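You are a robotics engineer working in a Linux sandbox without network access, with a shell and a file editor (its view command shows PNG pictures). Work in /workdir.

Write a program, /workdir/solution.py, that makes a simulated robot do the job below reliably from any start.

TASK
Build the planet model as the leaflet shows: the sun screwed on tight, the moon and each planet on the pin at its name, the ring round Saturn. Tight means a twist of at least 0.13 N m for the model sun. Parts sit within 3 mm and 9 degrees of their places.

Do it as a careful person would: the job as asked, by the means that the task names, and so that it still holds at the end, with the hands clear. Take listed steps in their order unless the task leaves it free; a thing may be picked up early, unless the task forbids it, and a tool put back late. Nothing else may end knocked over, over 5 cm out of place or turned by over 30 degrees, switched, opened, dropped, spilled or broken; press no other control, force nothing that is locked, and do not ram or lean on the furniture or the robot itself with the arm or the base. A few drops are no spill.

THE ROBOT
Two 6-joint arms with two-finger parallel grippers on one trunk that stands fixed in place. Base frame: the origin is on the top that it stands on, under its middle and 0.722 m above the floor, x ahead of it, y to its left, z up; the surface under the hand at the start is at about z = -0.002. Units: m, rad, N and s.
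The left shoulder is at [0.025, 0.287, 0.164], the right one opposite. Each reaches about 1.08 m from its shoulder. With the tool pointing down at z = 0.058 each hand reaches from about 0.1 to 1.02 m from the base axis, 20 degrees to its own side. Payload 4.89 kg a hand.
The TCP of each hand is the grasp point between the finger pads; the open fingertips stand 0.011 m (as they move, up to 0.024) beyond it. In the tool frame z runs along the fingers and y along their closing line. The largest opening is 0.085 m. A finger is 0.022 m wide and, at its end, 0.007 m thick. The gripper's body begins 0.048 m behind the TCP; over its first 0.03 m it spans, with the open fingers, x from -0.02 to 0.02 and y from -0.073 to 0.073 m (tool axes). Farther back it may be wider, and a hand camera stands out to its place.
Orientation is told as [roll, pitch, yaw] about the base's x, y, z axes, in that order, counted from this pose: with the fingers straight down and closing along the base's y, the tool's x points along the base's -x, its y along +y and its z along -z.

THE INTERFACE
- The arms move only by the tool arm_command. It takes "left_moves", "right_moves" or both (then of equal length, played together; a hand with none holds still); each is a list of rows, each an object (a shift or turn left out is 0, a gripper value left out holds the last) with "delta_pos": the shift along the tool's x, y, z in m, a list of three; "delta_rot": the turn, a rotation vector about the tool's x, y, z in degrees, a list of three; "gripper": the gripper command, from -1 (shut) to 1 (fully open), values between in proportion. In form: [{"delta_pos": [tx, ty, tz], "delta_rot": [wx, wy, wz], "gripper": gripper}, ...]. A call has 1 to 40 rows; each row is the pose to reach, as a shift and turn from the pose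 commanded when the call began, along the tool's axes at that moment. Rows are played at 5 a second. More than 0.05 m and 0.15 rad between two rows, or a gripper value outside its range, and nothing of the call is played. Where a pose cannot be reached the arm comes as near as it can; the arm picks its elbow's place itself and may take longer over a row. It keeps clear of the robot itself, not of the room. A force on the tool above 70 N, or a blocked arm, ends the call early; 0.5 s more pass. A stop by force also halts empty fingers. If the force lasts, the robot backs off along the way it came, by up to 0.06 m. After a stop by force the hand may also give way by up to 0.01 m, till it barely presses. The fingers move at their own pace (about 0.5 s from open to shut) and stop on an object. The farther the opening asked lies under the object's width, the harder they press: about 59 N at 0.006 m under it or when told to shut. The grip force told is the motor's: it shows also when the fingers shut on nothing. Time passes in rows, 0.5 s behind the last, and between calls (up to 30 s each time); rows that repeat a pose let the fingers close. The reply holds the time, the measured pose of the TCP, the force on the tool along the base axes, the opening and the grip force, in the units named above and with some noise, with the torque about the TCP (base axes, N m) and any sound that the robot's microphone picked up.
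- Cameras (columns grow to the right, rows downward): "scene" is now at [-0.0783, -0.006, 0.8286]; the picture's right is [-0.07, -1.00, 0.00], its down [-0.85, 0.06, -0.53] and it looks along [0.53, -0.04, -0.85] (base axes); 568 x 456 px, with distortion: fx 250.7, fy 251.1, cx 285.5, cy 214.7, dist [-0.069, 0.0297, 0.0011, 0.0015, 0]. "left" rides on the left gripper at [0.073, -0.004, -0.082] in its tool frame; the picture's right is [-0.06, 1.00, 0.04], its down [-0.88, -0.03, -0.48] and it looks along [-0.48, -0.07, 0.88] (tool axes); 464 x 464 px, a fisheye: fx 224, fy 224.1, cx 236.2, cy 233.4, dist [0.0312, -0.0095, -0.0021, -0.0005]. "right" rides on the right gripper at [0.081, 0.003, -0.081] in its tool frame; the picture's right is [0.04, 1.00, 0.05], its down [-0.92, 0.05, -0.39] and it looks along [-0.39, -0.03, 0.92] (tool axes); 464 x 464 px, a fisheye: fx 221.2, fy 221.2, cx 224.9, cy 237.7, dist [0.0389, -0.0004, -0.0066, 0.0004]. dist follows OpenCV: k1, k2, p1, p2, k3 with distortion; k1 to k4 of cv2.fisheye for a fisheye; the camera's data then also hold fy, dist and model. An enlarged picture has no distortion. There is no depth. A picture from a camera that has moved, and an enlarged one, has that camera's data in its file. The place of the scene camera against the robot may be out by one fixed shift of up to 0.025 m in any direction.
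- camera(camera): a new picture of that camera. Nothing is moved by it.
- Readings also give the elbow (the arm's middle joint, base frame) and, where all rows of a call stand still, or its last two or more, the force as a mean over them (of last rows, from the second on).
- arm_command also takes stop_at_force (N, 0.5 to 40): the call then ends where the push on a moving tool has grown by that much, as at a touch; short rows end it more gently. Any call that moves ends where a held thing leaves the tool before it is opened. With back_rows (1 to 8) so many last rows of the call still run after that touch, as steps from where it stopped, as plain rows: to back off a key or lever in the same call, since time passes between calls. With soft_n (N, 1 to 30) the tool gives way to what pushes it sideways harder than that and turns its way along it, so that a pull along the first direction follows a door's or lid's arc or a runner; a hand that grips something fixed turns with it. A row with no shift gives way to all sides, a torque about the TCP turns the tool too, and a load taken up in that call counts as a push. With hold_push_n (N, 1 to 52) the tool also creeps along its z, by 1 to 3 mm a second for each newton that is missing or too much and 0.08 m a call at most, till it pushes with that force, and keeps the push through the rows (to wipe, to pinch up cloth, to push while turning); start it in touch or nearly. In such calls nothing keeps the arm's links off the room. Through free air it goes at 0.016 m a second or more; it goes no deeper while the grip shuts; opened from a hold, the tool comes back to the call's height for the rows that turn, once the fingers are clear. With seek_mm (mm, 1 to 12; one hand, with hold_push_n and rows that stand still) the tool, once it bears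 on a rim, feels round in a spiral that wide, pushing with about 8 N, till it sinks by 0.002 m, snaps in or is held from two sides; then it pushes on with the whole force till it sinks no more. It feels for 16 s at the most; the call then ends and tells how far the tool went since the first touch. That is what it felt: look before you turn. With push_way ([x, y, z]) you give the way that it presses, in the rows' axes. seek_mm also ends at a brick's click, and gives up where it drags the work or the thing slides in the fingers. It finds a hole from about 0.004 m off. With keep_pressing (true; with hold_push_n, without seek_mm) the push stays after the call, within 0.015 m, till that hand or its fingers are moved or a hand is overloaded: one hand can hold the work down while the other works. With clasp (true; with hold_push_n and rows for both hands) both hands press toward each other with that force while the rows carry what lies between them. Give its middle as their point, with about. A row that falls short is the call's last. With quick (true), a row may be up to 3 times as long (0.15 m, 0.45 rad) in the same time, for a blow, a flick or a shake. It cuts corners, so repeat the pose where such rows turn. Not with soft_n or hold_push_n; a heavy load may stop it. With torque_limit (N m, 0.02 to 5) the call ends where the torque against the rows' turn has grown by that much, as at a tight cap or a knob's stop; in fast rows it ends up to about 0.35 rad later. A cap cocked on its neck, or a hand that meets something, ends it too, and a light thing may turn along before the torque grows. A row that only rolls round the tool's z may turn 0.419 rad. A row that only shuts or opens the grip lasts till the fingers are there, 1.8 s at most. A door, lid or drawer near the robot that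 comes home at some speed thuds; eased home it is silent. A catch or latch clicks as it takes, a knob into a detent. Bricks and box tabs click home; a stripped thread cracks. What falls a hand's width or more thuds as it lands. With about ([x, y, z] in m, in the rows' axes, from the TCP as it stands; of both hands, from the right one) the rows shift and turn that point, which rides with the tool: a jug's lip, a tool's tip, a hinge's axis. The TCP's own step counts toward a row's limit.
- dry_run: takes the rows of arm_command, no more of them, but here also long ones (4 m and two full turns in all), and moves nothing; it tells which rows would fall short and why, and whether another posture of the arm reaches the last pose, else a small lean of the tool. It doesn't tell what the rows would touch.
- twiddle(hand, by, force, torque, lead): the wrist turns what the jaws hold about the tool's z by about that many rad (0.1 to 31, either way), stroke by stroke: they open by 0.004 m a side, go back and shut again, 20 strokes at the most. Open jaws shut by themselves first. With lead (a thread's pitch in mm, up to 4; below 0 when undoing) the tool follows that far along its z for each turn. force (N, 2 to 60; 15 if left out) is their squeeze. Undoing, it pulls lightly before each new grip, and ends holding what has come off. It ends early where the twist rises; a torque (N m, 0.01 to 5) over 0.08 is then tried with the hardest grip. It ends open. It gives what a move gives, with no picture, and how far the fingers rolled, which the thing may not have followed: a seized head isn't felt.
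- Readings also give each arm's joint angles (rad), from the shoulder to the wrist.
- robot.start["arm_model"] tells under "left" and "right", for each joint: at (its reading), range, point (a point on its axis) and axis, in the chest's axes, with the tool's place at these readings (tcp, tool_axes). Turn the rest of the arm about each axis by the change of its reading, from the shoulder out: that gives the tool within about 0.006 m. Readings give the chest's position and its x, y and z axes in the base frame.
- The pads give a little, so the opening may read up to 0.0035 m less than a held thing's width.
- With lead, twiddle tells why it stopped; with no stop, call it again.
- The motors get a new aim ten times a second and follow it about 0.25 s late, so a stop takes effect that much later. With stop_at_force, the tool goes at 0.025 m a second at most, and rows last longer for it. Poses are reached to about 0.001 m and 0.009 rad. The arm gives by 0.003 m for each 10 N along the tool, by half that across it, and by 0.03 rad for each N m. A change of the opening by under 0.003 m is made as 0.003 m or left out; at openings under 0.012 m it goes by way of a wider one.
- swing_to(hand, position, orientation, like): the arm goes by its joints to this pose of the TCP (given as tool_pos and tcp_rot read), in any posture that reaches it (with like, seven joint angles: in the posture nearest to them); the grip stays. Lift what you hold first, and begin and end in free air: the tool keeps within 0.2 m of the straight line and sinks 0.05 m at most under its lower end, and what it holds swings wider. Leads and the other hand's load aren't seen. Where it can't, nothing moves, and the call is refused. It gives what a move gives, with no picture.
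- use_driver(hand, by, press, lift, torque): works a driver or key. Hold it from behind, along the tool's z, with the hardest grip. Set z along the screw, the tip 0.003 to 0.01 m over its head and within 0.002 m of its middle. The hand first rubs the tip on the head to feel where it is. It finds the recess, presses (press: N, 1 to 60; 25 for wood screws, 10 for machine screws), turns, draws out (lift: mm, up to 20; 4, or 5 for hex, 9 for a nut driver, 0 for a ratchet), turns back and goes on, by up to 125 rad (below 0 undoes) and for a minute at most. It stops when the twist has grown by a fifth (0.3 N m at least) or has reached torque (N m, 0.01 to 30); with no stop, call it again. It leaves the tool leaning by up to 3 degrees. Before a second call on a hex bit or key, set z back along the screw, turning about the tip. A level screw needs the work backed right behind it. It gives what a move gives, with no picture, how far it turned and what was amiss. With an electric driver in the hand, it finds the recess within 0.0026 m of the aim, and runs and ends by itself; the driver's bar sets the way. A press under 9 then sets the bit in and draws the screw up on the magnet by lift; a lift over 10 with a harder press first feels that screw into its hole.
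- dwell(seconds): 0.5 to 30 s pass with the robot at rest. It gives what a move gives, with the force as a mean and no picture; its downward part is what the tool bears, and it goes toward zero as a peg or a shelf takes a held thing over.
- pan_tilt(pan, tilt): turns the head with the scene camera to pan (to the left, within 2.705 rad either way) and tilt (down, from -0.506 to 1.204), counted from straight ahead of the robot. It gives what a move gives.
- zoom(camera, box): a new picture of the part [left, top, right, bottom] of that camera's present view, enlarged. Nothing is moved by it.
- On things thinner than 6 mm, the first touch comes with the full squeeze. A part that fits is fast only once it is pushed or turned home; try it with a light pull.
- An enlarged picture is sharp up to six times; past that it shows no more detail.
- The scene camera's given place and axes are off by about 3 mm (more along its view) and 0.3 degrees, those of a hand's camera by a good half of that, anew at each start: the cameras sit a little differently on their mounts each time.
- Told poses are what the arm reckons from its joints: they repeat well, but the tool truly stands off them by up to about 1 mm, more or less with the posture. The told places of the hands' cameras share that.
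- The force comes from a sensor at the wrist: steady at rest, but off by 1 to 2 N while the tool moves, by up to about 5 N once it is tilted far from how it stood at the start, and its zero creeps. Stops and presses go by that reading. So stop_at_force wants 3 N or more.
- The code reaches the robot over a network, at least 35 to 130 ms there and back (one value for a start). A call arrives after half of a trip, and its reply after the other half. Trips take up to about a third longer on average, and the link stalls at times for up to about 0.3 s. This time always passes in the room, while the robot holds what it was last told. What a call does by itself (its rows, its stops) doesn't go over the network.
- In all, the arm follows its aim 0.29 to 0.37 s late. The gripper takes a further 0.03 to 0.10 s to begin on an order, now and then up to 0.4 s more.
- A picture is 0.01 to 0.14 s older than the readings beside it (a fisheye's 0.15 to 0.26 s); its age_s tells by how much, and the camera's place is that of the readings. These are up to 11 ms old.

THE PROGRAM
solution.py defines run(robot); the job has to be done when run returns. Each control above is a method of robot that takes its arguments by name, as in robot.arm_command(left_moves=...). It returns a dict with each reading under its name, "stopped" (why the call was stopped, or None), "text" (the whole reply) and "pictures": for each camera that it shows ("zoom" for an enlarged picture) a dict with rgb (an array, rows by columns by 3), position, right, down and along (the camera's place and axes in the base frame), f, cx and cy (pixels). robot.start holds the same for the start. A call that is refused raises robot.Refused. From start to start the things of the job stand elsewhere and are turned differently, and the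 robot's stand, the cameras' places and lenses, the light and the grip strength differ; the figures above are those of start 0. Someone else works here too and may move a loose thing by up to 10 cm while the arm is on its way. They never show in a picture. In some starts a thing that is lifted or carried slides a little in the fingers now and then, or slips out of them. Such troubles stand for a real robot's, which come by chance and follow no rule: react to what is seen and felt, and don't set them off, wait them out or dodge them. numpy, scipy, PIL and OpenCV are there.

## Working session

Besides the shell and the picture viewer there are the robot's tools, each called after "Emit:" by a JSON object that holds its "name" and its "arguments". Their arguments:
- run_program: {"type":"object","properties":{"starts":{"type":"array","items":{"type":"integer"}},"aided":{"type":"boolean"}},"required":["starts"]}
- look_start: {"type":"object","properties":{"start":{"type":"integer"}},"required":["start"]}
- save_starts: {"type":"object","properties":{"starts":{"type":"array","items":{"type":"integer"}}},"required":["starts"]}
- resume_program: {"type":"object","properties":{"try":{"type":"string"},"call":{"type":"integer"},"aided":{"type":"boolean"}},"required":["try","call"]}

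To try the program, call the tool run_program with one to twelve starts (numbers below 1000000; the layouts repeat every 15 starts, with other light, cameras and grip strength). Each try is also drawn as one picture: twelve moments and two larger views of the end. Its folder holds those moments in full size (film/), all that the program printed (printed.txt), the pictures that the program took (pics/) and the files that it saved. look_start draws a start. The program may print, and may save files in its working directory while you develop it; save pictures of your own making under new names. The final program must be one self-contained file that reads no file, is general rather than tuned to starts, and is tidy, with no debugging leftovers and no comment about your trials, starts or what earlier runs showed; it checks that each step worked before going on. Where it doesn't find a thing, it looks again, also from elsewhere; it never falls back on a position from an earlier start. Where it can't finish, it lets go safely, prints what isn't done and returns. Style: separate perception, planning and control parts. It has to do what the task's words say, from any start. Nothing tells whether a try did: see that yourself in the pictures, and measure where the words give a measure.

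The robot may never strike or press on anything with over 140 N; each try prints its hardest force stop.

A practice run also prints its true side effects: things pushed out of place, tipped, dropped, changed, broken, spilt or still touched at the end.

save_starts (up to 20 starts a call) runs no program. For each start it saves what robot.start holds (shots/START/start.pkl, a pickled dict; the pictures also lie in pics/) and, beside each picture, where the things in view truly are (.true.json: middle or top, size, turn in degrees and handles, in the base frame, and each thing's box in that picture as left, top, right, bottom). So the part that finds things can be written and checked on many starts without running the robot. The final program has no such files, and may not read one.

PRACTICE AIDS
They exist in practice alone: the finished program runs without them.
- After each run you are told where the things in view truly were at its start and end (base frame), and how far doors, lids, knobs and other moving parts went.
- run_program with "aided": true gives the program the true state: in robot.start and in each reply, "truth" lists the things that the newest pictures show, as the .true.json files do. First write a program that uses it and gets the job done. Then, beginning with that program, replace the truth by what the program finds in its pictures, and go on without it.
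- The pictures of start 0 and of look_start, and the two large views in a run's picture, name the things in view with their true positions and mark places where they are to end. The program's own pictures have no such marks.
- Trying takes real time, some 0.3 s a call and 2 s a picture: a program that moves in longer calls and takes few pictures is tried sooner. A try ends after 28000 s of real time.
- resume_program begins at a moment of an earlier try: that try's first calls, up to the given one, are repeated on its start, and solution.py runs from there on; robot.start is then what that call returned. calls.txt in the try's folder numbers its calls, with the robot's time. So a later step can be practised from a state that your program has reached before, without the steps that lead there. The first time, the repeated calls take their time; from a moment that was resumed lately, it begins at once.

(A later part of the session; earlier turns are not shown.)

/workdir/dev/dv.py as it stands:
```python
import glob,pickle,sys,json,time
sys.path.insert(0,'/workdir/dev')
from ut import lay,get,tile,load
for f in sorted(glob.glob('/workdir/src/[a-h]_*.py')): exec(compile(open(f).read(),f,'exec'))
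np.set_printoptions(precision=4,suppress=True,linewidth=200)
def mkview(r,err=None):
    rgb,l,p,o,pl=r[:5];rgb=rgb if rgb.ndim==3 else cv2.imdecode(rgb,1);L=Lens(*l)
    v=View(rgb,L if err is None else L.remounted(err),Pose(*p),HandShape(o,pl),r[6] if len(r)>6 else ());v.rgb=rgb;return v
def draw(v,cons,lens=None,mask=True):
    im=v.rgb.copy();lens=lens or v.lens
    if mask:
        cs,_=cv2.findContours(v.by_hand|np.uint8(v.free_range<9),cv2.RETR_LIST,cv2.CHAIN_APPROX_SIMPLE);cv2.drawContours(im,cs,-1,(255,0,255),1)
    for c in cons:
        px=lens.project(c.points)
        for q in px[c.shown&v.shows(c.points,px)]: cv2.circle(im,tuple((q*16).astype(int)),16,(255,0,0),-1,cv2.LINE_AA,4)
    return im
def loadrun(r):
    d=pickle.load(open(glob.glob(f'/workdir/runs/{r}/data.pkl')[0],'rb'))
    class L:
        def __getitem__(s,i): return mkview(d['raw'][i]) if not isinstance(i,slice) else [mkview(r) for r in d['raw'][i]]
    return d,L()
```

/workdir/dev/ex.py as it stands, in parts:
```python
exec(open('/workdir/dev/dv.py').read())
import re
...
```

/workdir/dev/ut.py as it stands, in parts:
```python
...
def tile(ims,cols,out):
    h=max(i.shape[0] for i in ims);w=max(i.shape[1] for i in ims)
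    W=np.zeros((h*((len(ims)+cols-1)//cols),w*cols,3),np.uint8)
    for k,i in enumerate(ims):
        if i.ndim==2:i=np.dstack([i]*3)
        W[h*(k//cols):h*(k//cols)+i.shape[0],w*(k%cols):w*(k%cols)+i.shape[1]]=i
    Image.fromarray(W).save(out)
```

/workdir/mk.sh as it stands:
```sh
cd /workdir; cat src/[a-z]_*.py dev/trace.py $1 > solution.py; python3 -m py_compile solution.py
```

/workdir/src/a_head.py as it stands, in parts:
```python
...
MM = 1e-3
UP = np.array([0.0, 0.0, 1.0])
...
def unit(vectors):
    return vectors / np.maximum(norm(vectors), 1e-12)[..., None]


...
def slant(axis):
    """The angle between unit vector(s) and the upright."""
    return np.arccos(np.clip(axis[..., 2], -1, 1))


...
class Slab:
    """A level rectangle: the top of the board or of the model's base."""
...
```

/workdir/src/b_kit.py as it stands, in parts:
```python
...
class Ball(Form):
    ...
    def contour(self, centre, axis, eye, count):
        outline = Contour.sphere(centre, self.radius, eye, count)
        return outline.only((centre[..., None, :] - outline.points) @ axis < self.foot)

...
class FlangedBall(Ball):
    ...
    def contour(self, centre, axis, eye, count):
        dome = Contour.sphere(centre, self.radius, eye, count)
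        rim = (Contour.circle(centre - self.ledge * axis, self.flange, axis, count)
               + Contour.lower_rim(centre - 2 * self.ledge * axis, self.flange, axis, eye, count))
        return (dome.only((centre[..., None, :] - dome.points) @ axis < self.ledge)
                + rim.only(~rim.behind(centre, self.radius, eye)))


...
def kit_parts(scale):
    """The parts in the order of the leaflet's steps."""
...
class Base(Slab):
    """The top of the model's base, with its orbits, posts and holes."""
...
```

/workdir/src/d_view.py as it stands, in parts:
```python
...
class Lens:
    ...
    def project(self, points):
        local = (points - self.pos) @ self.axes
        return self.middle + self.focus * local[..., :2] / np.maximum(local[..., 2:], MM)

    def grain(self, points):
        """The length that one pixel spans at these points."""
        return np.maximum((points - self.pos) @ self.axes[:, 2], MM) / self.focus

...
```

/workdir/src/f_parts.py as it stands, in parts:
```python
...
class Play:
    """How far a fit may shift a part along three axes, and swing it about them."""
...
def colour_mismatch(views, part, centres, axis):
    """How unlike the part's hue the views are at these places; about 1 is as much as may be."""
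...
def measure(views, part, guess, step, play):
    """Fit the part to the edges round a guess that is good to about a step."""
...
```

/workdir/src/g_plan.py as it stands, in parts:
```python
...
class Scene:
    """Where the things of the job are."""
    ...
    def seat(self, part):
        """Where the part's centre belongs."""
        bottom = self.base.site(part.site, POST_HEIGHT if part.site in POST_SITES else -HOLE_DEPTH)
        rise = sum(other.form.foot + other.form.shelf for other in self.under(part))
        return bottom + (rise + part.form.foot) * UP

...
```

View /workdir/pics/a.png

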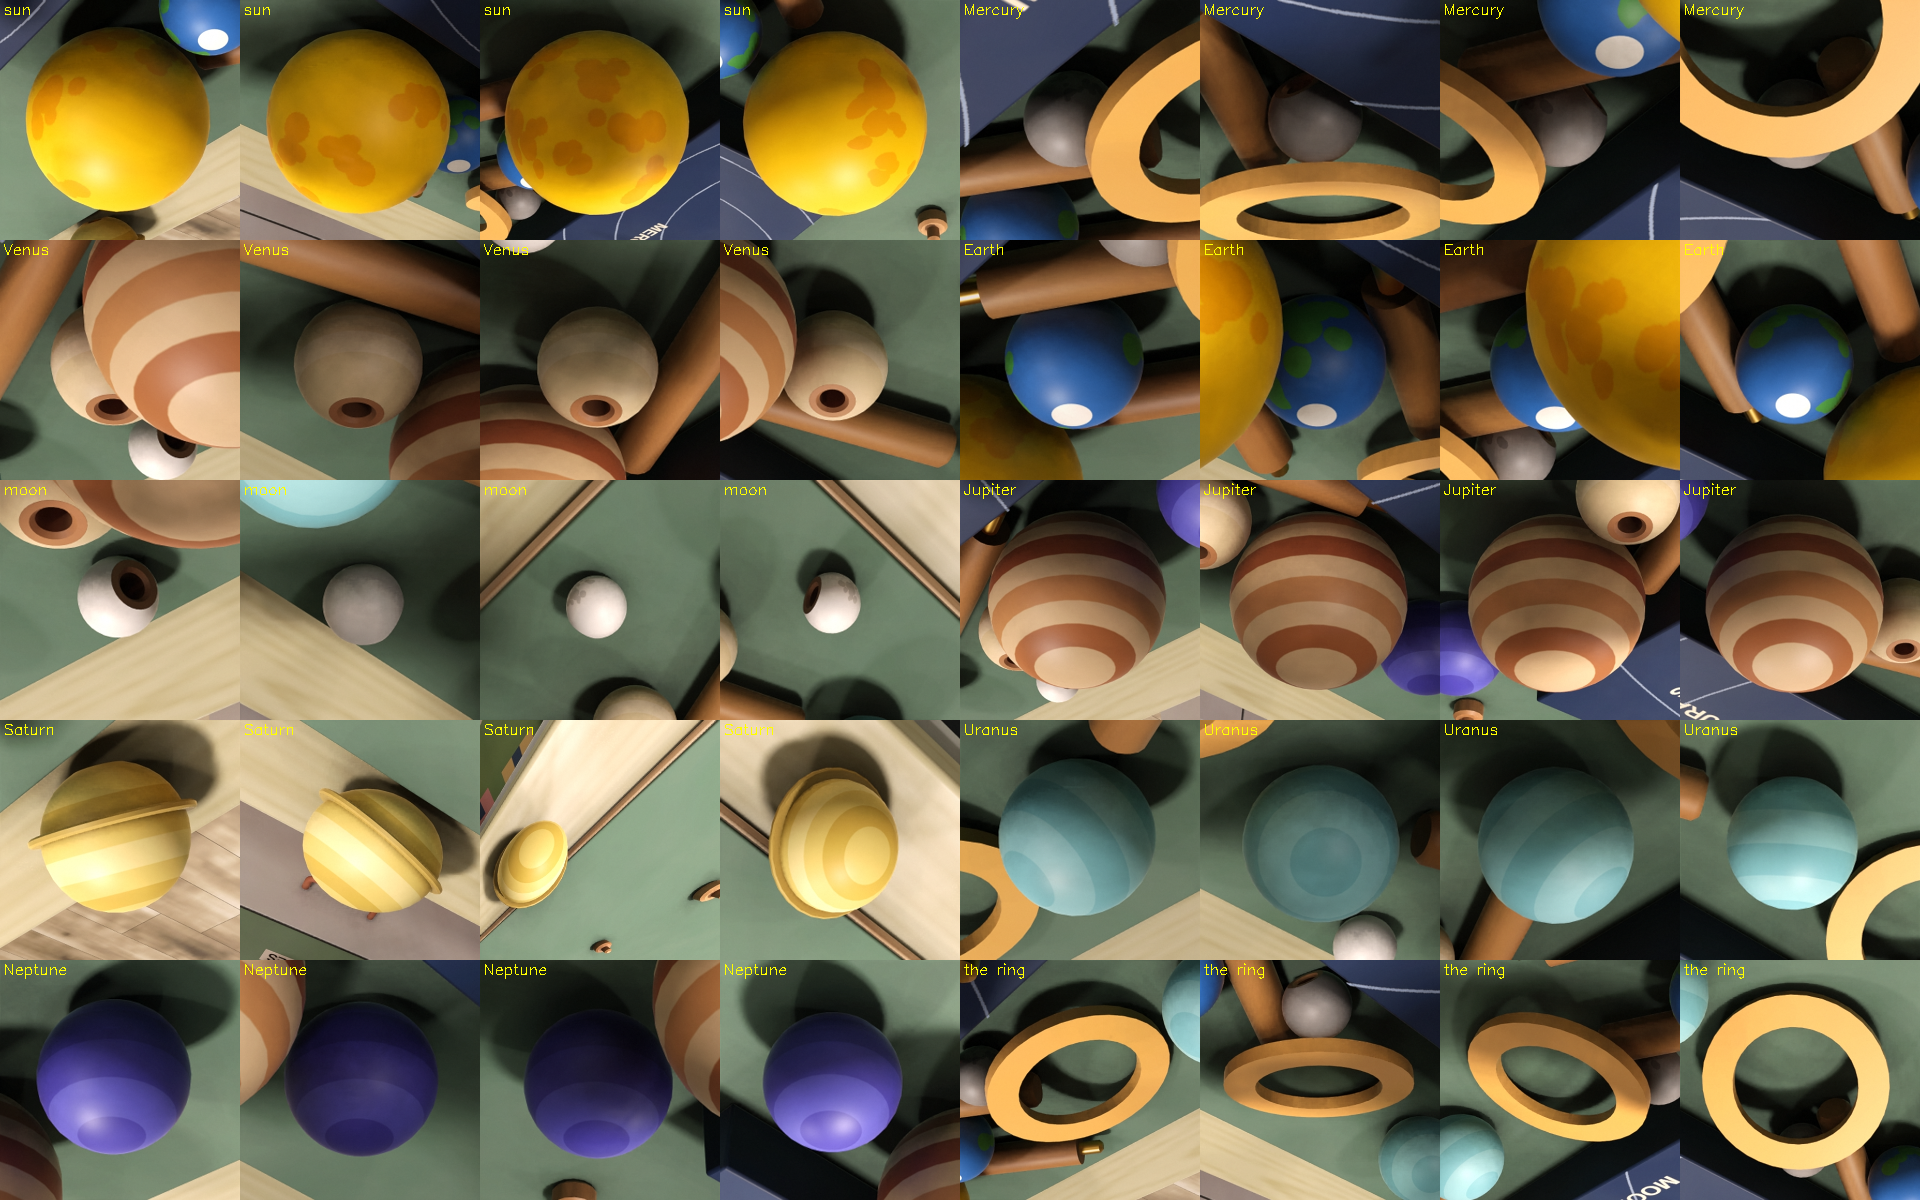

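```bash
cd /workdir && sh mk.sh && rm -rf runs/00* runs/01[0-6]*/pics; df -h . | tail -1
```

```text
/dev/vda        252G  2.2G   79G   3% /
```

Emit:
{"name": "run_program", "arguments": {"starts": [33,39,35], "aided": true}}

```text
start 33: the program ran to its end; ended at 833 s after 434 calls; force stops 0; side effects: none; picture: runs/019_start33/film.png
truly, at the start (base frame, m): model mercury middle [0.207, 0.142, 0.019], turned -22.0 degrees; model venus middle [0.642, -0.237, 0.022], turned -49.0 degrees; model earth middle [0.331, 0.117, 0.023], turned -101.0 degrees; model moon middle [0.643, -0.155, 0.017], turned 5.0 degrees; model mars middle [0.726, -0.227, 0.02], turned -52.0 degrees; long rod middle [0.192, 0.053, 0.047], turned -133.0 degrees; model jupiter middle [0.683, -0.19, 0.032], turned -129.0 degrees; long rod middle [0.229, 0.021, 0.047], turned -131.0 degrees; model saturn middle [0.288, 0.155, 0.028], turned 60.0 degrees; planet ring middle [0.273, 0.086, 0.013], turned 135.0 degrees; short rod middle [0.562, -0.269, 0.034], turned 163.0 degrees; model uranus middle [0.241, 0.196, 0.024], turned -172.0 degrees; short rod middle [0.599, -0.301, 0.034], turned -85.0 degrees; model neptune middle [0.602, -0.202, 0.024], turned -119.0 degrees; model sun middle [0.682, -0.316, 0.028], turned -111.0 degrees; leaflet middle [0.18, -0.216, 0.128], turned 137.0 degrees
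truly, at the end (base frame, m): model mercury middle [0.518, -0.096, 0.048], turned -22.0 degrees; model venus middle [0.443, -0.15, 0.051], turned -19.0 degrees; model earth middle [0.469, -0.073, 0.052], turned -102.0 degrees; model moon middle [0.472, -0.027, 0.047], turned -11.0 degrees; model mars middle [0.404, -0.112, 0.05], turned -50.0 degrees; long rod middle [0.353, -0.068, 0.049], turned -133.0 degrees; model jupiter middle [0.43, -0.025, 0.102], turned -129.0 degrees; long rod middle [0.429, -0.025, 0.049], turned -131.0 degrees; model saturn middle [0.353, -0.068, 0.098], turned 60.0 degrees; planet ring middle [0.353, -0.069, 0.097], turned 112.0 degrees; short rod middle [0.383, 0.021, 0.036], turned 164.0 degrees; model uranus middle [0.383, 0.021, 0.069], turned -150.0 degrees; short rod middle [0.315, -0.014, 0.036], turned -84.0 degrees; model neptune middle [0.315, -0.014, 0.068], turned -119.0 degrees; model sun middle [0.523, -0.159, 0.065], turned -76.0 degrees; planet model base middle [0.435, -0.082, 0.026], turned 139.0 degrees
The planet model is built.

start 39: the program ran to its end; ended at 2993 s after 1278 calls; force stops 0; side effects: none; picture: runs/019_start39/film.png
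truly, at the start (base frame, m): model mercury middle [0.623, -0.172, 0.022], turned -16.0 degrees; model venus middle [0.701, -0.249, 0.025], turned -24.0 degrees; model earth middle [0.331, 0.115, 0.026], turned -145.0 degrees; model moon middle [0.21, 0.148, 0.021], turned 144.0 degrees; model mars middle [0.617, -0.253, 0.024], turned 1.0 degrees; long rod middle [0.537, -0.281, 0.05], turned 148.0 degrees; model jupiter middle [0.29, 0.155, 0.035], turned 135.0 degrees; long rod middle [0.224, 0.027, 0.05], turned -54.0 degrees; model saturn middle [0.661, -0.209, 0.031], turned 135.0 degrees; planet ring middle [0.27, 0.088, 0.017], turned 129.0 degrees; short rod middle [0.19, 0.06, 0.037], turned 124.0 degrees; model uranus middle [0.246, 0.199, 0.028], turned 29.0 degrees; short rod middle [0.57, -0.314, 0.037], turned -64.0 degrees; model neptune middle [0.58, -0.217, 0.028], turned 5.0 degrees; model sun middle [0.646, -0.34, 0.032], turned 27.0 degrees; leaflet middle [0.201, -0.256, 0.131], turned 138.0 degrees
truly, at the end (base frame, m): model mercury middle [0.504, -0.11, 0.052], turned -31.0 degrees; model venus middle [0.427, -0.158, 0.055], turned -24.0 degrees; model earth middle [0.458, -0.083, 0.056], turned 162.0 degrees; model moon middle [0.463, -0.038, 0.05], turned 145.0 degrees; model mars middle [0.391, -0.118, 0.053], turned -14.0 degrees; long rod middle [0.343, -0.072, 0.052], turned 148.0 degrees; model jupiter middle [0.421, -0.034, 0.105], turned 136.0 degrees; long rod middle [0.421, -0.034, 0.052], turned -54.0 degrees; model saturn middle [0.344, -0.071, 0.101], turned 136.0 degrees; planet ring middle [0.344, -0.072, 0.1], turned 108.0 degrees; short rod middle [0.309, -0.016, 0.039], turned 150.0 degrees; model uranus middle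 [0.371, 0.033, 0.04], turned -52.0 degrees; short rod middle [0.379, 0.015, 0.04], turned -56.0 degrees; model neptune middle [0.309, -0.016, 0.071], turned 6.0 degrees; model sun middle [0.506, -0.172, 0.068], turned 158.0 degrees; planet model base middle [0.424, -0.09, 0.03], turned 135.0 degrees
Trouble: Uranus is not between the fingers.
Trouble: Uranus does not go onto its place.
Trouble: Uranus does not go onto its place.
Trouble: Uranus is not where it was.
Trouble: the hand cannot get at Uranus.
Trouble: the hand cannot get at Uranus.
Trouble: the hand cannot get at Uranus.
Trouble: the hand cannot get at Uranus.
Trouble: the hand cannot get at Uranus.
Trouble: the hand cannot get at Uranus.
Trouble: the hand cannot get at Uranus.
Trouble: the hand cannot get at Uranus.
Trouble: the hand cannot get at Uranus.
Trouble: the hand cannot get at Uranus.
Trouble: the hand cannot get at Uranus.
Trouble: the hand cannot get at Uranus.
Trouble: the hand cannot get at Uranus.
Trouble: the hand cannot get at Uranus.
Trouble: the hand cannot get at Uranus.
Trouble: the hand cannot get at Uranus.
Trouble: the hand cannot get at Uranus.
Not mounted: Uranus.

start 35: the program ran to its end; ended at 1805 s after 630 calls; force stops 0; side effects: none; picture: runs/019_start35/film.png
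truly, at the start (base frame, m): model mercury middle [0.311, 0.083, 0.015], turned 146.0 degrees; model venus middle [0.423, 0.032, 0.018], turned -72.0 degrees; model earth middle [0.638, -0.37, 0.019], turned 6.0 degrees; model moon middle [0.657, -0.293, 0.013], turned -56.0 degrees; model mars middle [0.719, -0.38, 0.016], turned 3.0 degrees; long rod middle [0.555, -0.383, 0.042], turned -107.0 degrees; model jupiter middle [0.39, 0.077, 0.027], turned 53.0 degrees; long rod middle [0.278, 0.002, 0.042], turned 28.0 degrees; model saturn middle [0.687, -0.334, 0.023], turned 126.0 degrees; planet ring middle [0.36, 0.015, 0.01], turned 149.0 degrees; short rod middle [0.305, -0.036, 0.03], turned -72.0 degrees; model uranus middle [0.608, -0.328, 0.02], turned -170.0 degrees; short rod middle [0.583, -0.421, 0.03], turned -92.0 degrees; model neptune middle [0.355, 0.126, 0.02], turned -155.0 degrees; model sun middle [0.642, -0.424, 0.024], turned -13.0 degrees; leaflet middle [0.224, -0.32, 0.124], turned 119.0 degrees
truly, at the end (base frame, m): model mercury middle [0.551, -0.21, 0.044], turned 123.0 degrees; model venus middle [0.469, -0.244, 0.046], turned -72.0 degrees; model earth middle [0.51, -0.177, 0.047], turned 21.0 degrees; model moon middle [0.523, -0.134, 0.042], turned -84.0 degrees; model mars middle [0.441, -0.2, 0.045], turned 4.0 degrees; long rod middle [0.483, -0.123, 0.044], turned -106.0 degrees; model jupiter middle [0.483, -0.123, 0.095], turned 53.0 degrees; long rod middle [0.402, -0.147, 0.044], turned 27.0 degrees; model saturn middle [0.403, -0.147, 0.091], turned 126.0 degrees; planet ring middle [0.403, -0.146, 0.091], turned 134.0 degrees; short rod middle [0.378, -0.088, 0.031], turned -73.0 degrees; model uranus middle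 [0.45, -0.069, 0.063], turned -162.0 degrees; short rod middle [0.45, -0.069, 0.031], turned -92.0 degrees; model neptune middle [0.378, -0.088, 0.063], turned -155.0 degrees; model sun middle [0.543, -0.27, 0.059], turned 67.0 degrees; planet model base middle [0.477, -0.178, 0.022], turned 126.0 degrees
Trouble: the ring is not where it was.
Trouble: the rod of Saturn is nowhere to be seen.
Trouble: the rod of Saturn is nowhere to be seen.
Not mounted: the rod of Saturn, Saturn, the ring.
```

```bash
cd /workdir && n=$(grep -n "> advance Uranus" runs/019_start39/log.txt | head -1 | cut -d: -f1); sed -n "$n,+135p" runs/019_start39/log.txt | cut -c1-210 | grep -v " dwell"
```

```text
> advance Uranus
  > grip Uranus
    = grasp  Uranus -> Pose([245.8, 198.5, 40.9],-1.44,0) (0.3s)
    #376 718.8 arm_c 16 [244.9, 198.1, 92.2] F [0.3, -0.5, 0.2] w 52.8 T -0.02
    #377 719.9 arm_c 1 [244.9, 198.1, 92.1] F [0.5, -0.5, 0.4] w 40.8 T -0.02
    > sight_part Uranus
      = find_near (v75) Uranus 0.008 0 -> Seen([246.3, 198.2, 27.1],[0.0, 0.0, 1.0],0.92) (0.1s)
    < sight_part [0.6, -0.2, 0.0]
    #380 724.2 arm_c 11 stop=7.0 [246.4, 198.4, 41.0] F [0.1, -0.3, 0.4] w 40.8 T -0.01
    #381 725.3 arm_c 1 [246.4, 198.4, 41.3] F [-0.5, -0.4, 2.9] w 28.8 T 0.0
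       HELD model uranus [-0.5, 0.5, 13.3] 0
  #382 727.1 arm_c 5 [246.7, 198.3, 58.6] F [0.0, -0.8, -0.3] w 28.8 T -0.01
  > insert Uranus Pose([375.0, 16.3, 84.7],-1.18,0)
    #383 731.9 arm_c 20 [375.1, 16.6, 135.4] F [0.3, -0.7, 0.0] w 24.4 T -0.01
       SLID model uranus [-0.5, 0.5, 13.3] 0 -> [1.4, 0.4, -26.6] 17
    TROUBLE Uranus is not between the fingers
  TROUBLE Uranus is not between the fingers
> recover Uranus
  > let_go Uranus
    #384 733.1 arm_c 1 [375.0, 16.6, 135.3] F [0.1, -0.6, 0.1] w 40.8 T 0.0 heard: thud
       TRUTH model uranus [0.392, 0.153, 0.022] tilt 91 yaw -31.0 [0.003, 0.041]
       TRUTH short rod [0.376, 0.018, 0.039] tilt 0 yaw -56.0 [0.012, 0.066]
    #385 734.6 arm_c 4 [374.9, 16.6, 185.2] F [0.2, -0.8, -0.7] w 40.8 T -0.02
       TRUTH model uranus [0.393, 0.179, 0.022] tilt 152 yaw -16.0 [0.001, 0.042]
  #386 735.8 arm_c 1 [374.9, 16.6, 185.1] F [0.0, -0.7, -0.6] w 85.3 T -0.03
  > inspect
    #387 739.8 arm_c 16 [420.7, -87.8, 226.5] F [0.0, -0.5, 0.2] w 85.3 T -0.03
    #390 748.5 arm_c 34 [420.6, -88.0, 226.0] F [0.0, -0.4, 0.5] w 85.3 T -0.01
    #393 753.3 arm_c 14 [420.6, -87.9, 226.4] F [-0.2, -1.1, 0.0] w 85.3 T -0.02
    = track_base (v76,v77,v78) Base([420.7, -87.9, 26.4],135.77,0.9491) -> Base([421.4, -87.8, 26.4],135.46,0.9491) (0.7s)
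    = find_near (v76,v77,v78) sun 0.003 0.002 -> Seen([504.8, -170.0, 66.8],[0.0, 0.0, 1.0],0.88) (0.2s)
    = find_near (v76,v77,v78) Mercury 0.003 0.002 -> Seen([502.4, -107.5, 50.8],[0.0, 0.0, 1.0],0.93) (0.1s)
    = find_near (v76,v77,v78) Venus 0.003 0.002 -> Seen([425.6, -155.8, 54.6],[0.0, 0.0, 1.0],0.96) (0.1s)
    = find_near (v76,v77,v78) Earth 0.003 0.002 -> Seen([456.0, -81.2, 54.4],[0.0, 0.0, 1.0],0.81) (0.1s)
    = find_near (v76,v77,v78) moon 0.003 0.002 -> Seen([461.5, -36.8, 49.4],[0.0, 0.0, 1.0],0.93) (0.1s)
    = find_near (v76,v77,v78) Mars 0.003 0.002 -> Seen([389.4, -116.8, 52.5],[0.0, 0.0, 1.0],0.92) (0.1s)
    = find_near (v76,v77,v78) Jupiter 0.003 0.002 -> Seen([419.0, -32.1, 103.9],[0.0, 0.0, 1.0],0.91) (0.1s)
    = find_near (v76,v77,v78) Saturn 0.003 0.002 -> Seen([342.2, -70.0, 99.9],[-0.001, 0.002, 1.0],0.93) (0.2s)
    = find_near (v76,v77,v78) the rod of Uranus 0.003 0.002 -> Seen([376.1, 17.1, 47.8],[0.001, 0.004, 1.0],0.80) (0.3s)
    = find_near (v76,v77,v78) the rod of Neptune 0.003 0.002 -> Seen([306.4, -14.8, 47.7],[0.0, 0.001, 1.0],0.87) (0.3s)
> advance Uranus
  > search Uranus
    #396 760.4 arm_c 13 [375.5, 16.4, 227.8] F [0.5, -1.1, -0.4] w 85.3 T 0.0
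    #399 765.2 arm_c 14 [375.0, 16.4, 227.8] F [0.0, -0.7, -0.1] w 85.3 T -0.03
    #402 771.7 arm_c 23 [375.0, 16.4, 227.3] F [0.0, -0.9, 0.0] w 85.3 T -0.02
    = find_near (v79,v80,v81) Uranus 0.002 0.004 -> None (0.0s)
    = find_racked (v79,v80,v81) Uranus .. -> Seen([392.6, 177.6, 27.2],[0.0, 0.0, 1.0],0.56) (0.8s)
    = find_fallen (v79,v80,v81) Uranus .. -> Seen([392.1, 179.2, 21.2],[0.0, 0.0, 1.0],0.90) (0.6s)
    > examine Uranus Seen([392.6, 177.6, 27.2],[0.0, 0.0, 1.0],0.56)
      #405 777.8 arm_c 13 [363.0, 173.1, 85.9] F [-0.3, -0.8, -0.3] w 85.3 T 0.06
      #408 783.7 arm_c 20 [398.8, 148.9, 88.0] F [-0.3, 0.2, -0.4] w 85.3 T -0.03
      #411 793.8 arm_c 40 [415.4, 174.4, 220.0] F [0.3, -1.6, -0.1] w 85.3 T -0.11
      #412 796.5 arm_c 10 [421.8, 180.3, 213.5] F [0.3, -1.5, 0.2] w 85.3 T -0.11
      #415 802.9 arm_c 22 [389.0, 206.3, 176.0] F [0.6, -1.5, 0.8] w 85.3 T -0.03
      = find_lie (v82,v83,v84,v85) Uranus -> Seen([392.5, 179.4, 21.9],[0.0, 0.0, 1.0],0.87) (0.1s)
    < examine True
  > grip Uranus
    = grasp  Uranus -> Pose([391.2, 177.7, 35.4],0.92,9) (1.3s)
    #418 811.8 arm_c 28 [391.3, 177.7, 85.1] F [0.1, -0.3, 0.2] w 85.3 T 0.01
    #419 813.0 arm_c 1 [391.3, 177.7, 85.0] F [0.2, -0.2, 0.1] w 40.4 T 0.02
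    > sight_part Uranus
      = find_near (v86) Uranus 0.008 0 -> Seen([392.2, 178.9, 21.9],[0.0, 0.0, 1.0],0.92) (0.1s)
    < sight_part [-0.3, -0.4, 0.0]
    #422 817.2 arm_c 11 stop=7.0 [391.2, 177.5, 35.5] F [0.3, -0.2, 0.2] w 40.4 T 0.02
    #423 818.6 arm_c 1 [391.2, 177.5, 35.6] F [-0.1, 0.1, 0.8] w 28.4 T 0.0
       HELD model uranus [-0.1, -0.5, 13.8] 151
  #424 820.4 arm_c 5 [391.2, 177.6, 54.0] F [0.3, -0.6, -0.9] w 28.4 T -0.01
  > insert Uranus Pose([374.7, 17.2, 84.5],-0.39,9)
    #425 825.2 arm_c 20 [374.4, 17.2, 134.0] F [-0.4, -0.8, 0.3] w 28.4 T 0.02
    > sight_hold
         TRUTH model uranus [0.376, 0.016, 0.12] tilt 151 yaw -91.0 [0.1, 0.141]
      = find_held v87 Uranus -> Seen([375.9, 16.5, 120.4],[0.002, -0.001, 1.0],0.69) (0.1s)
    > sight_base Uranus
      = track_base (v88) Base([421.4, -87.8, 26.4],135.46,0.9491) -> Base([421.6, -87.4, 26.4],135.57,0.9491) (0.2s)
    #430 829.4 arm_c 4 [374.5, 16.9, 97.9] F [0.0, -0.7, 0.1] w 28.4 T 0.01
    #431 831.5 arm_c 14 stop=7.0 [375.3, 16.4, 94.4] F [-0.3, -0.7, 1.3] w 28.4 T 0.01 stopped in row 8 FORCE
    #432 834.2 arm_c 10 hold=15.0 [375.9, 16.3, 94.3] F [-0.2, 0.2, 15.8] w 28.4 T -0.01
       TRUTH short rod [0.377, 0.017, 0.039] tilt 1 yaw -56.0 [0.011, 0.066]
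    #433 835.2 arm_c 1 [375.5, 16.4, 94.4] F [-0.3, -0.2, 9.2] w 28.4 T 0.01
       TRUTH short rod [0.307, -0.014, 0.039] tilt 0 yaw 150.0 [0.012, 0.066]
       TRUTH short rod [0.377, 0.017, 0.039] tilt 0 yaw -56.0 [0.012, 0.066]
    #434 836.2 arm_c 1 [375.3, 17.0, 94.5] F [0.6, -0.7, 2.8] w 28.4 T 0.0
       TRUTH short rod [0.377, 0.018, 0.039] tilt 1 yaw -56.0 [0.012, 0.066]
    #435 837.1 arm_c 1 [376.4, 16.7, 96.0] F [0.0, -1.0, -0.8] w 28.4 T 0.02
    #436 838.1 arm_c 1 [375.7, 17.9, 98.0] F [0.5, -0.4, 0.0] w 28.4 T -0.02
    #437 839.0 arm_c 1 [376.4, 16.7, 97.2] F [0.2, -0.8, 0.0] w 28.4 T 0.0
    #438 841.2 arm_c 14 stop=7.0 [376.2, 15.9, 94.6] F [0.5, -0.1, 1.3] w 28.4 T -0.01 stopped in row 8 FORCE
    #439 844.0 arm_c 10 hold=15.0 [377.6, 16.0, 94.0] F [0.5, -1.1, 16.0] w 28.4 T 0.03
       TRUTH short rod [0.378, 0.017, 0.039] tilt 1 yaw -56.0 [0.011, 0.066]
    #440 844.9 arm_c 1 [376.5, 16.5, 94.1] F [0.4, -1.4, 7.5] w 28.4 T 0.01
       TRUTH short rod [0.307, -0.014, 0.039] tilt 0 yaw 150.0 [0.012, 0.066]
    #441 845.9 arm_c 1 [372.7, 18.2, 94.8] F [0.3, -1.5, 1.8] w 28.4 T 0.01
       TRUTH short rod [0.375, 0.018, 0.039] tilt 4 yaw -56.0 [0.012, 0.067]
    #442 846.8 arm_c 1 [373.6, 18.4, 96.5] F [0.5, -0.5, -0.7] w 28.4 T -0.01
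       TRUTH short rod [0.377, 0.017, 0.039] tilt 0 yaw -56.0 [0.012, 0.066]
    #443 848.7 arm_c 13 stop=7.0 [373.7, 17.7, 94.6] F [-0.3, -1.1, 0.8] w 28.4 T 0.02 stopped in row 6 FORCE
    #444 851.4 arm_c 10 hold=15.0 [374.4, 17.5, 94.2] F [-0.8, -0.3, 13.8] w 28.4 T 0.01
       TRUTH long rod [0.42, -0.032, 0.052] tilt 0 yaw -54.0 [0.012, 0.092]
       TRUTH short rod [0.377, 0.017, 0.039] tilt 1 yaw -56.0 [0.011, 0.066]
    #445 852.4 arm_c 1 [373.9, 17.3, 94.3] F [-0.4, -0.5, 7.4] w 28.4 T 0.01
       TRUTH short rod [0.307, -0.014, 0.039] tilt 0 yaw 150.0 [0.012, 0.066]
    #446 853.4 arm_c 1 [376.7, 16.6, 94.4] F [-0.4, -0.5, 0.8] w 28.4 T -0.01
       TRUTH short rod [0.378, 0.017, 0.039] tilt 3 yaw -57.0 [0.012, 0.067]
    #447 854.3 arm_c 1 [377.8, 16.6, 97.1] F [-0.9, -1.0, 0.0] w 28.4 T 0.0
       TRUTH short rod [0.376, 0.017, 0.039] tilt 0 yaw -57.0 [0.012, 0.067]
    #448 856.5 arm_c 14 stop=7.0 [377.8, 16.1, 94.3] F [-0.7, -0.6, 1.1] w 28.4 T 0.02 stopped in row 8 FORCE
       TRUTH short rod [0.376, 0.017, 0.039] tilt 1 yaw -57.0 [0.012, 0.066]
    #449 859.3 arm_c 10 hold=15.0 [378.8, 15.6, 93.7] F [0.3, -0.5, 15.5] w 28.4 T 0.0
       TRUTH long rod [0.419, -0.032, 0.052] tilt 0 yaw -54.0 [0.012, 0.092]
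       TRUTH short rod [0.307, -0.014, 0.039] tilt 0 yaw 150.0 [0.012, 0.066]
       TRUTH short rod [0.377, 0.017, 0.039] tilt 1 yaw -57.0 [0.011, 0.066]
    #450 860.2 arm_c 1 [378.6, 16.1, 93.9] F [0.2, -0.5, 7.0] w 28.4 T -0.01
       TRUTH short rod [0.376, 0.017, 0.039] tilt 0 yaw -57.0 [0.012, 0.066]
    #451 861.4 arm_c 1 [371.0, 19.3, 94.2] F [1.0, -1.4, 0.6] w 28.4 T 0.02
       TRUTH short rod [0.373, 0.018, 0.039] tilt 9 yaw -57.0 [0.011, 0.067]
    #452 862.4 arm_c 1 [372.0, 19.1, 97.6] F [0.1, -1.1, -0.7] w 28.4 T 0.0
       TRUTH short rod [0.307, -0.014, 0.039] tilt 0 yaw 150.0 [0.012, 0.066]
       TRUTH short rod [0.377, 0.017, 0.039] tilt 0 yaw -57.0 [0.012, 0.066]
    #453 864.5 arm_c 14 stop=7.0 [372.2, 18.4, 94.5] F [-0.3, -1.2, 1.0] w 28.4 T 0.04 stopped in row 8 FORCE
    #454 867.2 arm_c 10 hold=15.0 [371.9, 18.4, 94.0] F [-0.7, -0.4, 15.0] w 28.4 T 0.01
    #455 868.2 arm_c 1 [371.8, 18.5, 94.1] F [-0.4, -0.7, 7.5] w 28.4 T 0.0
    #456 869.1 arm_c 1 [375.0, 19.4, 94.8] F [-1.1, -1.0, 0.6] w 28.4 T 0.02
```

```bash
cd /workdir && n=$(grep -n "> advance the ring" runs/019_start35/log.txt | head -1 | cut -d: -f1); sed -n "$n,+62p" runs/019_start35/log.txt | cut -c1-210 | grep -v -E " dwell|TRUTH"; grep -E "SLID|TROUBLE" runs/019_start3[35]/log.txt | head; grep -E "SLID" runs/019_start39/log.txt | head -5
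```

```text
> advance the ring
  > grip the ring
    = grasp  the ring -> Pose([359.6, 15.2, 23.5],-3.01,0) (0.6s)
    #405 783.7 arm_c 16 [359.8, 15.3, 73.8] F [0.2, -0.1, 0.5] w 38.3 T 0.02
    #406 784.8 arm_c 1 [359.7, 15.4, 73.7] F [-0.2, -0.1, 0.4] w 64.5 T 0.01
    > sight_part the ring
      = find_near (v85) the ring 0.008 0 -> Seen([359.9, 15.3, 9.1],[0.004, 0.001, 1.0],0.88) (0.1s)
    < sight_part [0.2, 0.1, 0.0]
    #409 789.2 arm_c 11 stop=7.0 [359.7, 15.3, 23.1] F [0.1, -0.2, 1.0] w 64.5 T 0.03
    #410 791.2 arm_c 1 [359.6, 15.4, 23.9] F [0.0, 0.2, 0.7] w 54.0 T 0.01
       HELD planet ring [0.3, 0.4, 13.9] 0
  #411 793.0 arm_c 5 [359.8, 15.4, 41.7] F [0.3, -0.1, 0.1] w 54.0 T -0.01
  > insert the ring Pose([402.6, -145.9, 104.1],-3.28,0)
    #412 797.1 arm_c 16 [402.8, -146.6, 153.4] F [0.3, 0.2, 0.3] w 54.0 T -0.01
    > sight_hold
      = find_held v86 the ring -> Seen([403.0, -146.7, 139.4],[0.009, -0.001, 1.0],0.78) (0.1s)
    > sight_base the ring
      = track_base (v87) Base([476.3, -176.9, 18.6],125.48,0.9299) -> Base([476.0, -177.0, 18.6],125.61,0.9299) (0.2s)
    #417 801.4 arm_c 3 [402.6, -146.6, 122.6] F [0.2, 0.0, 0.7] w 54.0 T 0.01
    #418 802.3 arm_c 1 [401.6, -145.9, 121.4] F [0.2, -0.1, 0.5] w 54.0 T 0.03
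    #419 806.7 arm_c 17 stop=7.0 [402.4, -146.2, 105.1] F [-0.2, -0.1, 1.1] w 54.0 T 0.02 stopped in row 17 FORCE
  #420 809.4 arm_c 10 hold=21.0 [403.3, -146.0, 105.0] F [-1.6, 1.2, 19.7] w 54.0 T 0.0
  > let_go the ring
    #421 811.4 arm_c 1 [403.2, -146.1, 105.0] F [0.5, -0.1, 0.5] w 65.1 T 0.0
    #422 813.0 arm_c 4 [402.1, -145.4, 145.8] F [0.2, 0.2, -0.1] w 65.1 T -0.01
  > check_seat the ring
    > sight_base the ring
      = track_base (v88) Base([476.0, -177.0, 18.6],125.61,0.9299) -> Base([476.1, -177.0, 18.6],125.66,0.9299) (0.2s)
    > sight_part the ring
      = find_near (v89) the ring 0.008 0 -> None (0.1s)
      TROUBLE the ring is not where it was
    TROUBLE the ring is not where it was
  TROUBLE the ring is not where it was
> recover the ring
  > let_go the ring
    #427 816.8 arm_c 1 [402.1, -145.5, 145.8] F [0.1, 0.4, -0.2] w 65.1 T -0.02
    #428 818.4 arm_c 4 [401.9, -145.7, 195.7] F [0.1, -0.2, 0.1] w 65.1 T 0.02
  #429 819.6 arm_c 1 [401.9, -145.7, 195.6] F [0.1, 0.2, 0.1] w 85.3 T 0.02
  > inspect
    #430 826.8 arm_c 32 [476.1, -177.1, 219.0] F [-0.1, -0.5, 0.5] w 85.3 T 0.01
    #433 835.7 arm_c 34 [476.3, -177.0, 218.4] F [0.1, -0.1, 0.5] w 85.3 T 0.01
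    #436 840.6 arm_c 14 [476.6, -177.0, 218.7] F [0.0, -0.2, 0.5] w 85.3 T 0.02
    = track_base (v90,v91,v92) Base([476.1, -177.0, 18.6],125.66,0.9299) -> Base([475.9, -177.1, 18.6],125.72,0.9299) (0.6s)
    = find_near (v90,v91,v92) sun 0.003 0.002 -> Seen([542.7, -270.1, 58.6],[0.0, 0.0, 1.0],0.97) (0.2s)
    = find_near (v90,v91,v92) Mercury 0.003 0.002 -> Seen([550.9, -209.4, 42.7],[0.0, 0.0, 1.0],0.85) (0.1s)
runs/019_start35/log.txt:      TROUBLE the ring is not where it was
runs/019_start35/log.txt:    TROUBLE the ring is not where it was
runs/019_start35/log.txt:  TROUBLE the ring is not where it was
runs/019_start35/log.txt:    TROUBLE the rod of Saturn is nowhere to be seen
runs/019_start35/log.txt:  TROUBLE the rod of Saturn is nowhere to be seen
runs/019_start35/log.txt:    TROUBLE the rod of Saturn is nowhere to be seen
runs/019_start35/log.txt:  TROUBLE the rod of Saturn is nowhere to be seen
       SLID model uranus [-0.5, 0.5, 13.3] 0 -> [1.4, 0.4, -26.6] 17
       SLID model uranus [-0.1, 0.3, 13.9] 152 -> [11.4, 0.2, 18.1] 179
       SLID model saturn [-0.6, 0.6, 30.7] 0 -> [-0.1, 0.4, 9.6] 0
```

```bash
cd /workdir && grep -E "find_near \(v9[0-9].*(ring|Saturn)" runs/019_start35/log.txt | head -4; grep -E "find_near.*(ring|\) Saturn)" runs/019_start3[39]/log.txt | head -14 | cut -c1-200; cat > dev/t1.py <<'E'
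exec(open('/workdir/dev/dv.py').read())
d,V=loadrun('018_start44'.replace('018_start44','019_start35'))
base=Base(*d['base']); parts=kit_parts(base.scale); sc=Scene(base,Slab(*d['board']),parts)
ring=parts[-1]; ring.centre=sc.seat(ring); sat=parts[11]; sat.centre=sc.seat(sat)
ims=[]
for i in (89,90,91,92):
    v=V[i]; im=draw(v,[ring.form.contour(ring.centre,UP,v.lens.pos,48)])
    c=v.lens.project(ring.centre); r=int(0.04/v.lens.grain(ring.centre))
    M=np.float32([[230/r,0,230-c[0]*230/r],[0,230/r,230-c[1]*230/r]])
    ims+= [cv2.warpAffine(im,M,(460,460))]
    print(measure([v],ring,ring,MM,Play((3*MM,3*MM,0),(0.01,)*3)), colour_mismatch([v],ring,ring.centre[None],UP))
tile(ims,4,'/workdir/pics/a.png')
E
python3 dev/t1.py
```

```text
    = find_near (v90,v91,v92) Saturn 0.003 0.002 -> None (0.3s)
    = find_near (v90,v91,v92) the rod of Saturn 0.003 0.002 -> None (0.3s)
    = find_near (v96,v97,v98) the rod of Saturn 0.002 0.004 -> None (0.0s)
    = find_near (v99,v100,v101) the rod of Saturn 0.002 0.004 -> None (0.0s)
runs/019_start33/log.txt:      = find_near (v70) Saturn 0.008 0 -> Seen([287.2, 154.6, 27.0],[0.0, -0.0, 1.0],0.85) (0.2s)
runs/019_start33/log.txt:      = find_near (v74) Saturn 0.008 0 -> Seen([352.4, -67.6, 96.9],[-0.001, 0.003, 1.0],0.90) (0.2s)
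runs/019_start33/log.txt:      = find_near (v85) the ring 0.008 0 -> Seen([272.8, 85.9, 13.6],[-0.001, -0.001, 1.0],0.96) (0.1s)
runs/019_start33/log.txt:      = find_near (v89) the ring 0.008 0 -> Seen([352.6, -68.2, 96.9],[-0.002, -0.003, 1.0],0.90) (0.1s)
runs/019_start33/log.txt:  = find_near (v90,v91,v92) the ring 0.003 0.002 -> Seen([352.8, -69.2, 97.1],[0.002, -0.002, 1.0],0.63) (0.2s)
runs/019_start39/log.txt:      = find_near (v70) Saturn 0.008 0 -> Seen([660.8, -209.5, 30.0],[0.002, 0.0, 1.0],0.88) (0.1s)
runs/019_start39/log.txt:      = find_near (v74) Saturn 0.008 0 -> Seen([342.6, -69.7, 99.4],[0.003, -0.0, 1.0],0.87) (0.1s)
runs/019_start39/log.txt:    = find_near (v76,v77,v78) Saturn 0.003 0.002 -> Seen([342.2, -70.0, 99.9],[-0.001, 0.002, 1.0],0.93) (0.2s)
runs/019_start39/log.txt:    = find_near (v89,v90,v91) Saturn 0.003 0.002 -> Seen([342.2, -70.1, 99.4],[-0.001, 0.001, 1.0],0.93) (0.2s)
runs/019_start39/log.txt:    = find_near (v102,v103,v104) Saturn 0.003 0.002 -> Seen([342.5, -70.1, 99.8],[-0.001, 0.002, 1.0],0.93) (0.3s)
runs/019_start39/log.txt:    = find_near (v117,v118,v119) Saturn 0.003 0.002 -> Seen([343.5, -71.6, 100.1],[-0.002, 0.001, 1.0],0.94) (0.2s)
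runs/019_start39/log.txt:    = find_near (v127,v128,v129) Saturn 0.003 0.002 -> Seen([343.5, -71.6, 99.3],[-0.001, 0.001, 1.0],0.94) (0.2s)
runs/019_start39/log.txt:    = find_near (v137,v138,v139) Saturn 0.003 0.002 -> Seen([343.4, -71.6, 99.8],[-0.002, 0.003, 1.0],0.94) (0.2s)
runs/019_start39/log.txt:    = find_near (v147,v148,v149) Saturn 0.003 0.002 -> Seen([343.5, -71.6, 99.7],[-0.002, 0.004, 1.0],0.92) (0.2s)
Sighting(centre=array([ 0.4021, -0.1464,  0.0901]), axis=array([ 0.0035, -0.0012,  1.    ]), merit=np.float64(-inf)) [inf]
Sighting(centre=array([ 0.4027, -0.1456,  0.0901]), axis=array([0.0038, 0.0023, 1.    ]), merit=np.float64(0.5397356699360695)) [0.8126]
Sighting(centre=array([ 0.4019, -0.1456,  0.0901]), axis=array([0.0083, 0.0005, 1.    ]), merit=np.float64(0.5930876966137382)) [0.9344]
Sighting(centre=array([ 0.4022, -0.1463,  0.0901]), axis=array([ 0.0037, -0.0013,  1.    ]), merit=np.float64(0.7320366953434944)) [0.8693]
```

View /workdir/pics/a.png

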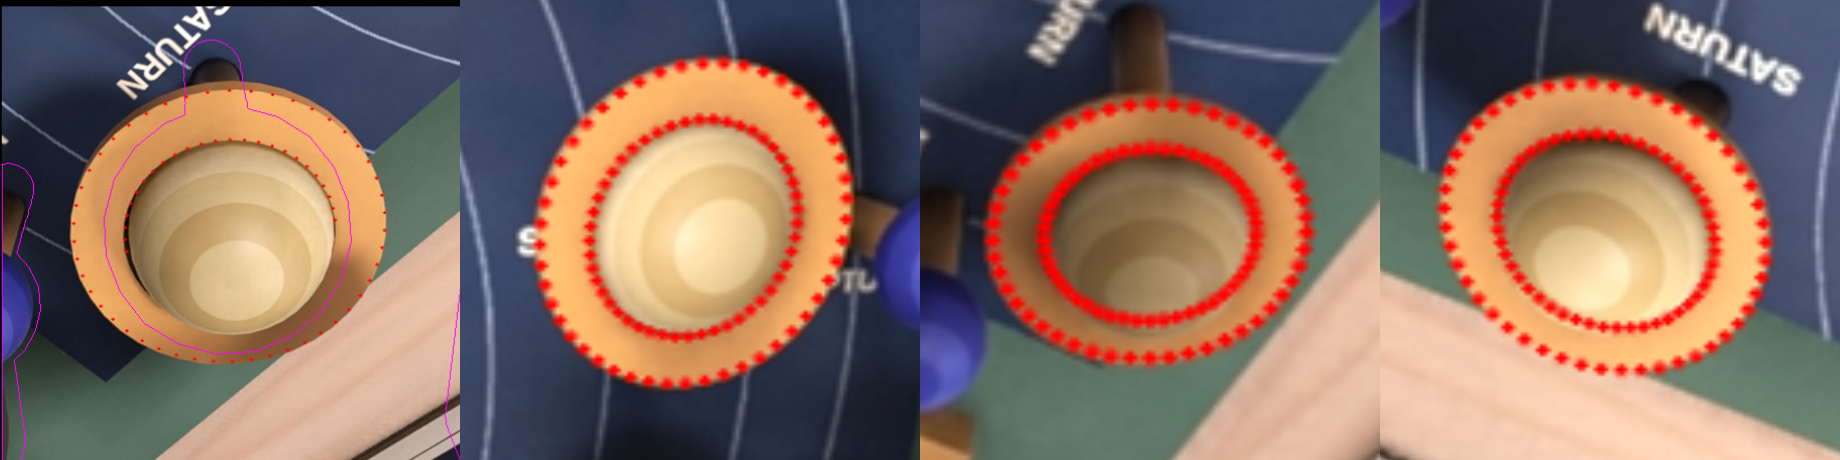

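```bash
cd /workdir && cat > dev/ex.py <<'E'
exec(open('/workdir/dev/dv.py').read())
import re
ims=[]
for arg in sys.argv[1:]:
  run,names=arg.split(':'); d,V=loadrun(run)
  for l in open(f'/workdir/runs/{run}/log.txt'):
    m=re.match(r'EXAM (.*) (\[.*\]) (\[.*\])',l)
    if m and m[1] in names.split(','):
        for i in eval(m[3]):
            v=V[i]; im=np.uint8(255*(cv2.resize(v.rgb,(220,220),interpolation=cv2.INTER_AREA)/255)**0.5)[::-1,::-1].copy(); cv2.putText(im,m[1]+' %d'%np.degrees(slant(unit(v.lens.pos-eval(m[2])))),(3,14),0,0.5,(255,255,0),1); ims.append(im)
tile(ims,8,'/workdir/pics/a.png')
E
python3 dev/ex.py 018_start44:sun,Uranus 018_start49:Venus,Mars,Neptune,Mercury,Earth,moon
```

```text
(no output)
```

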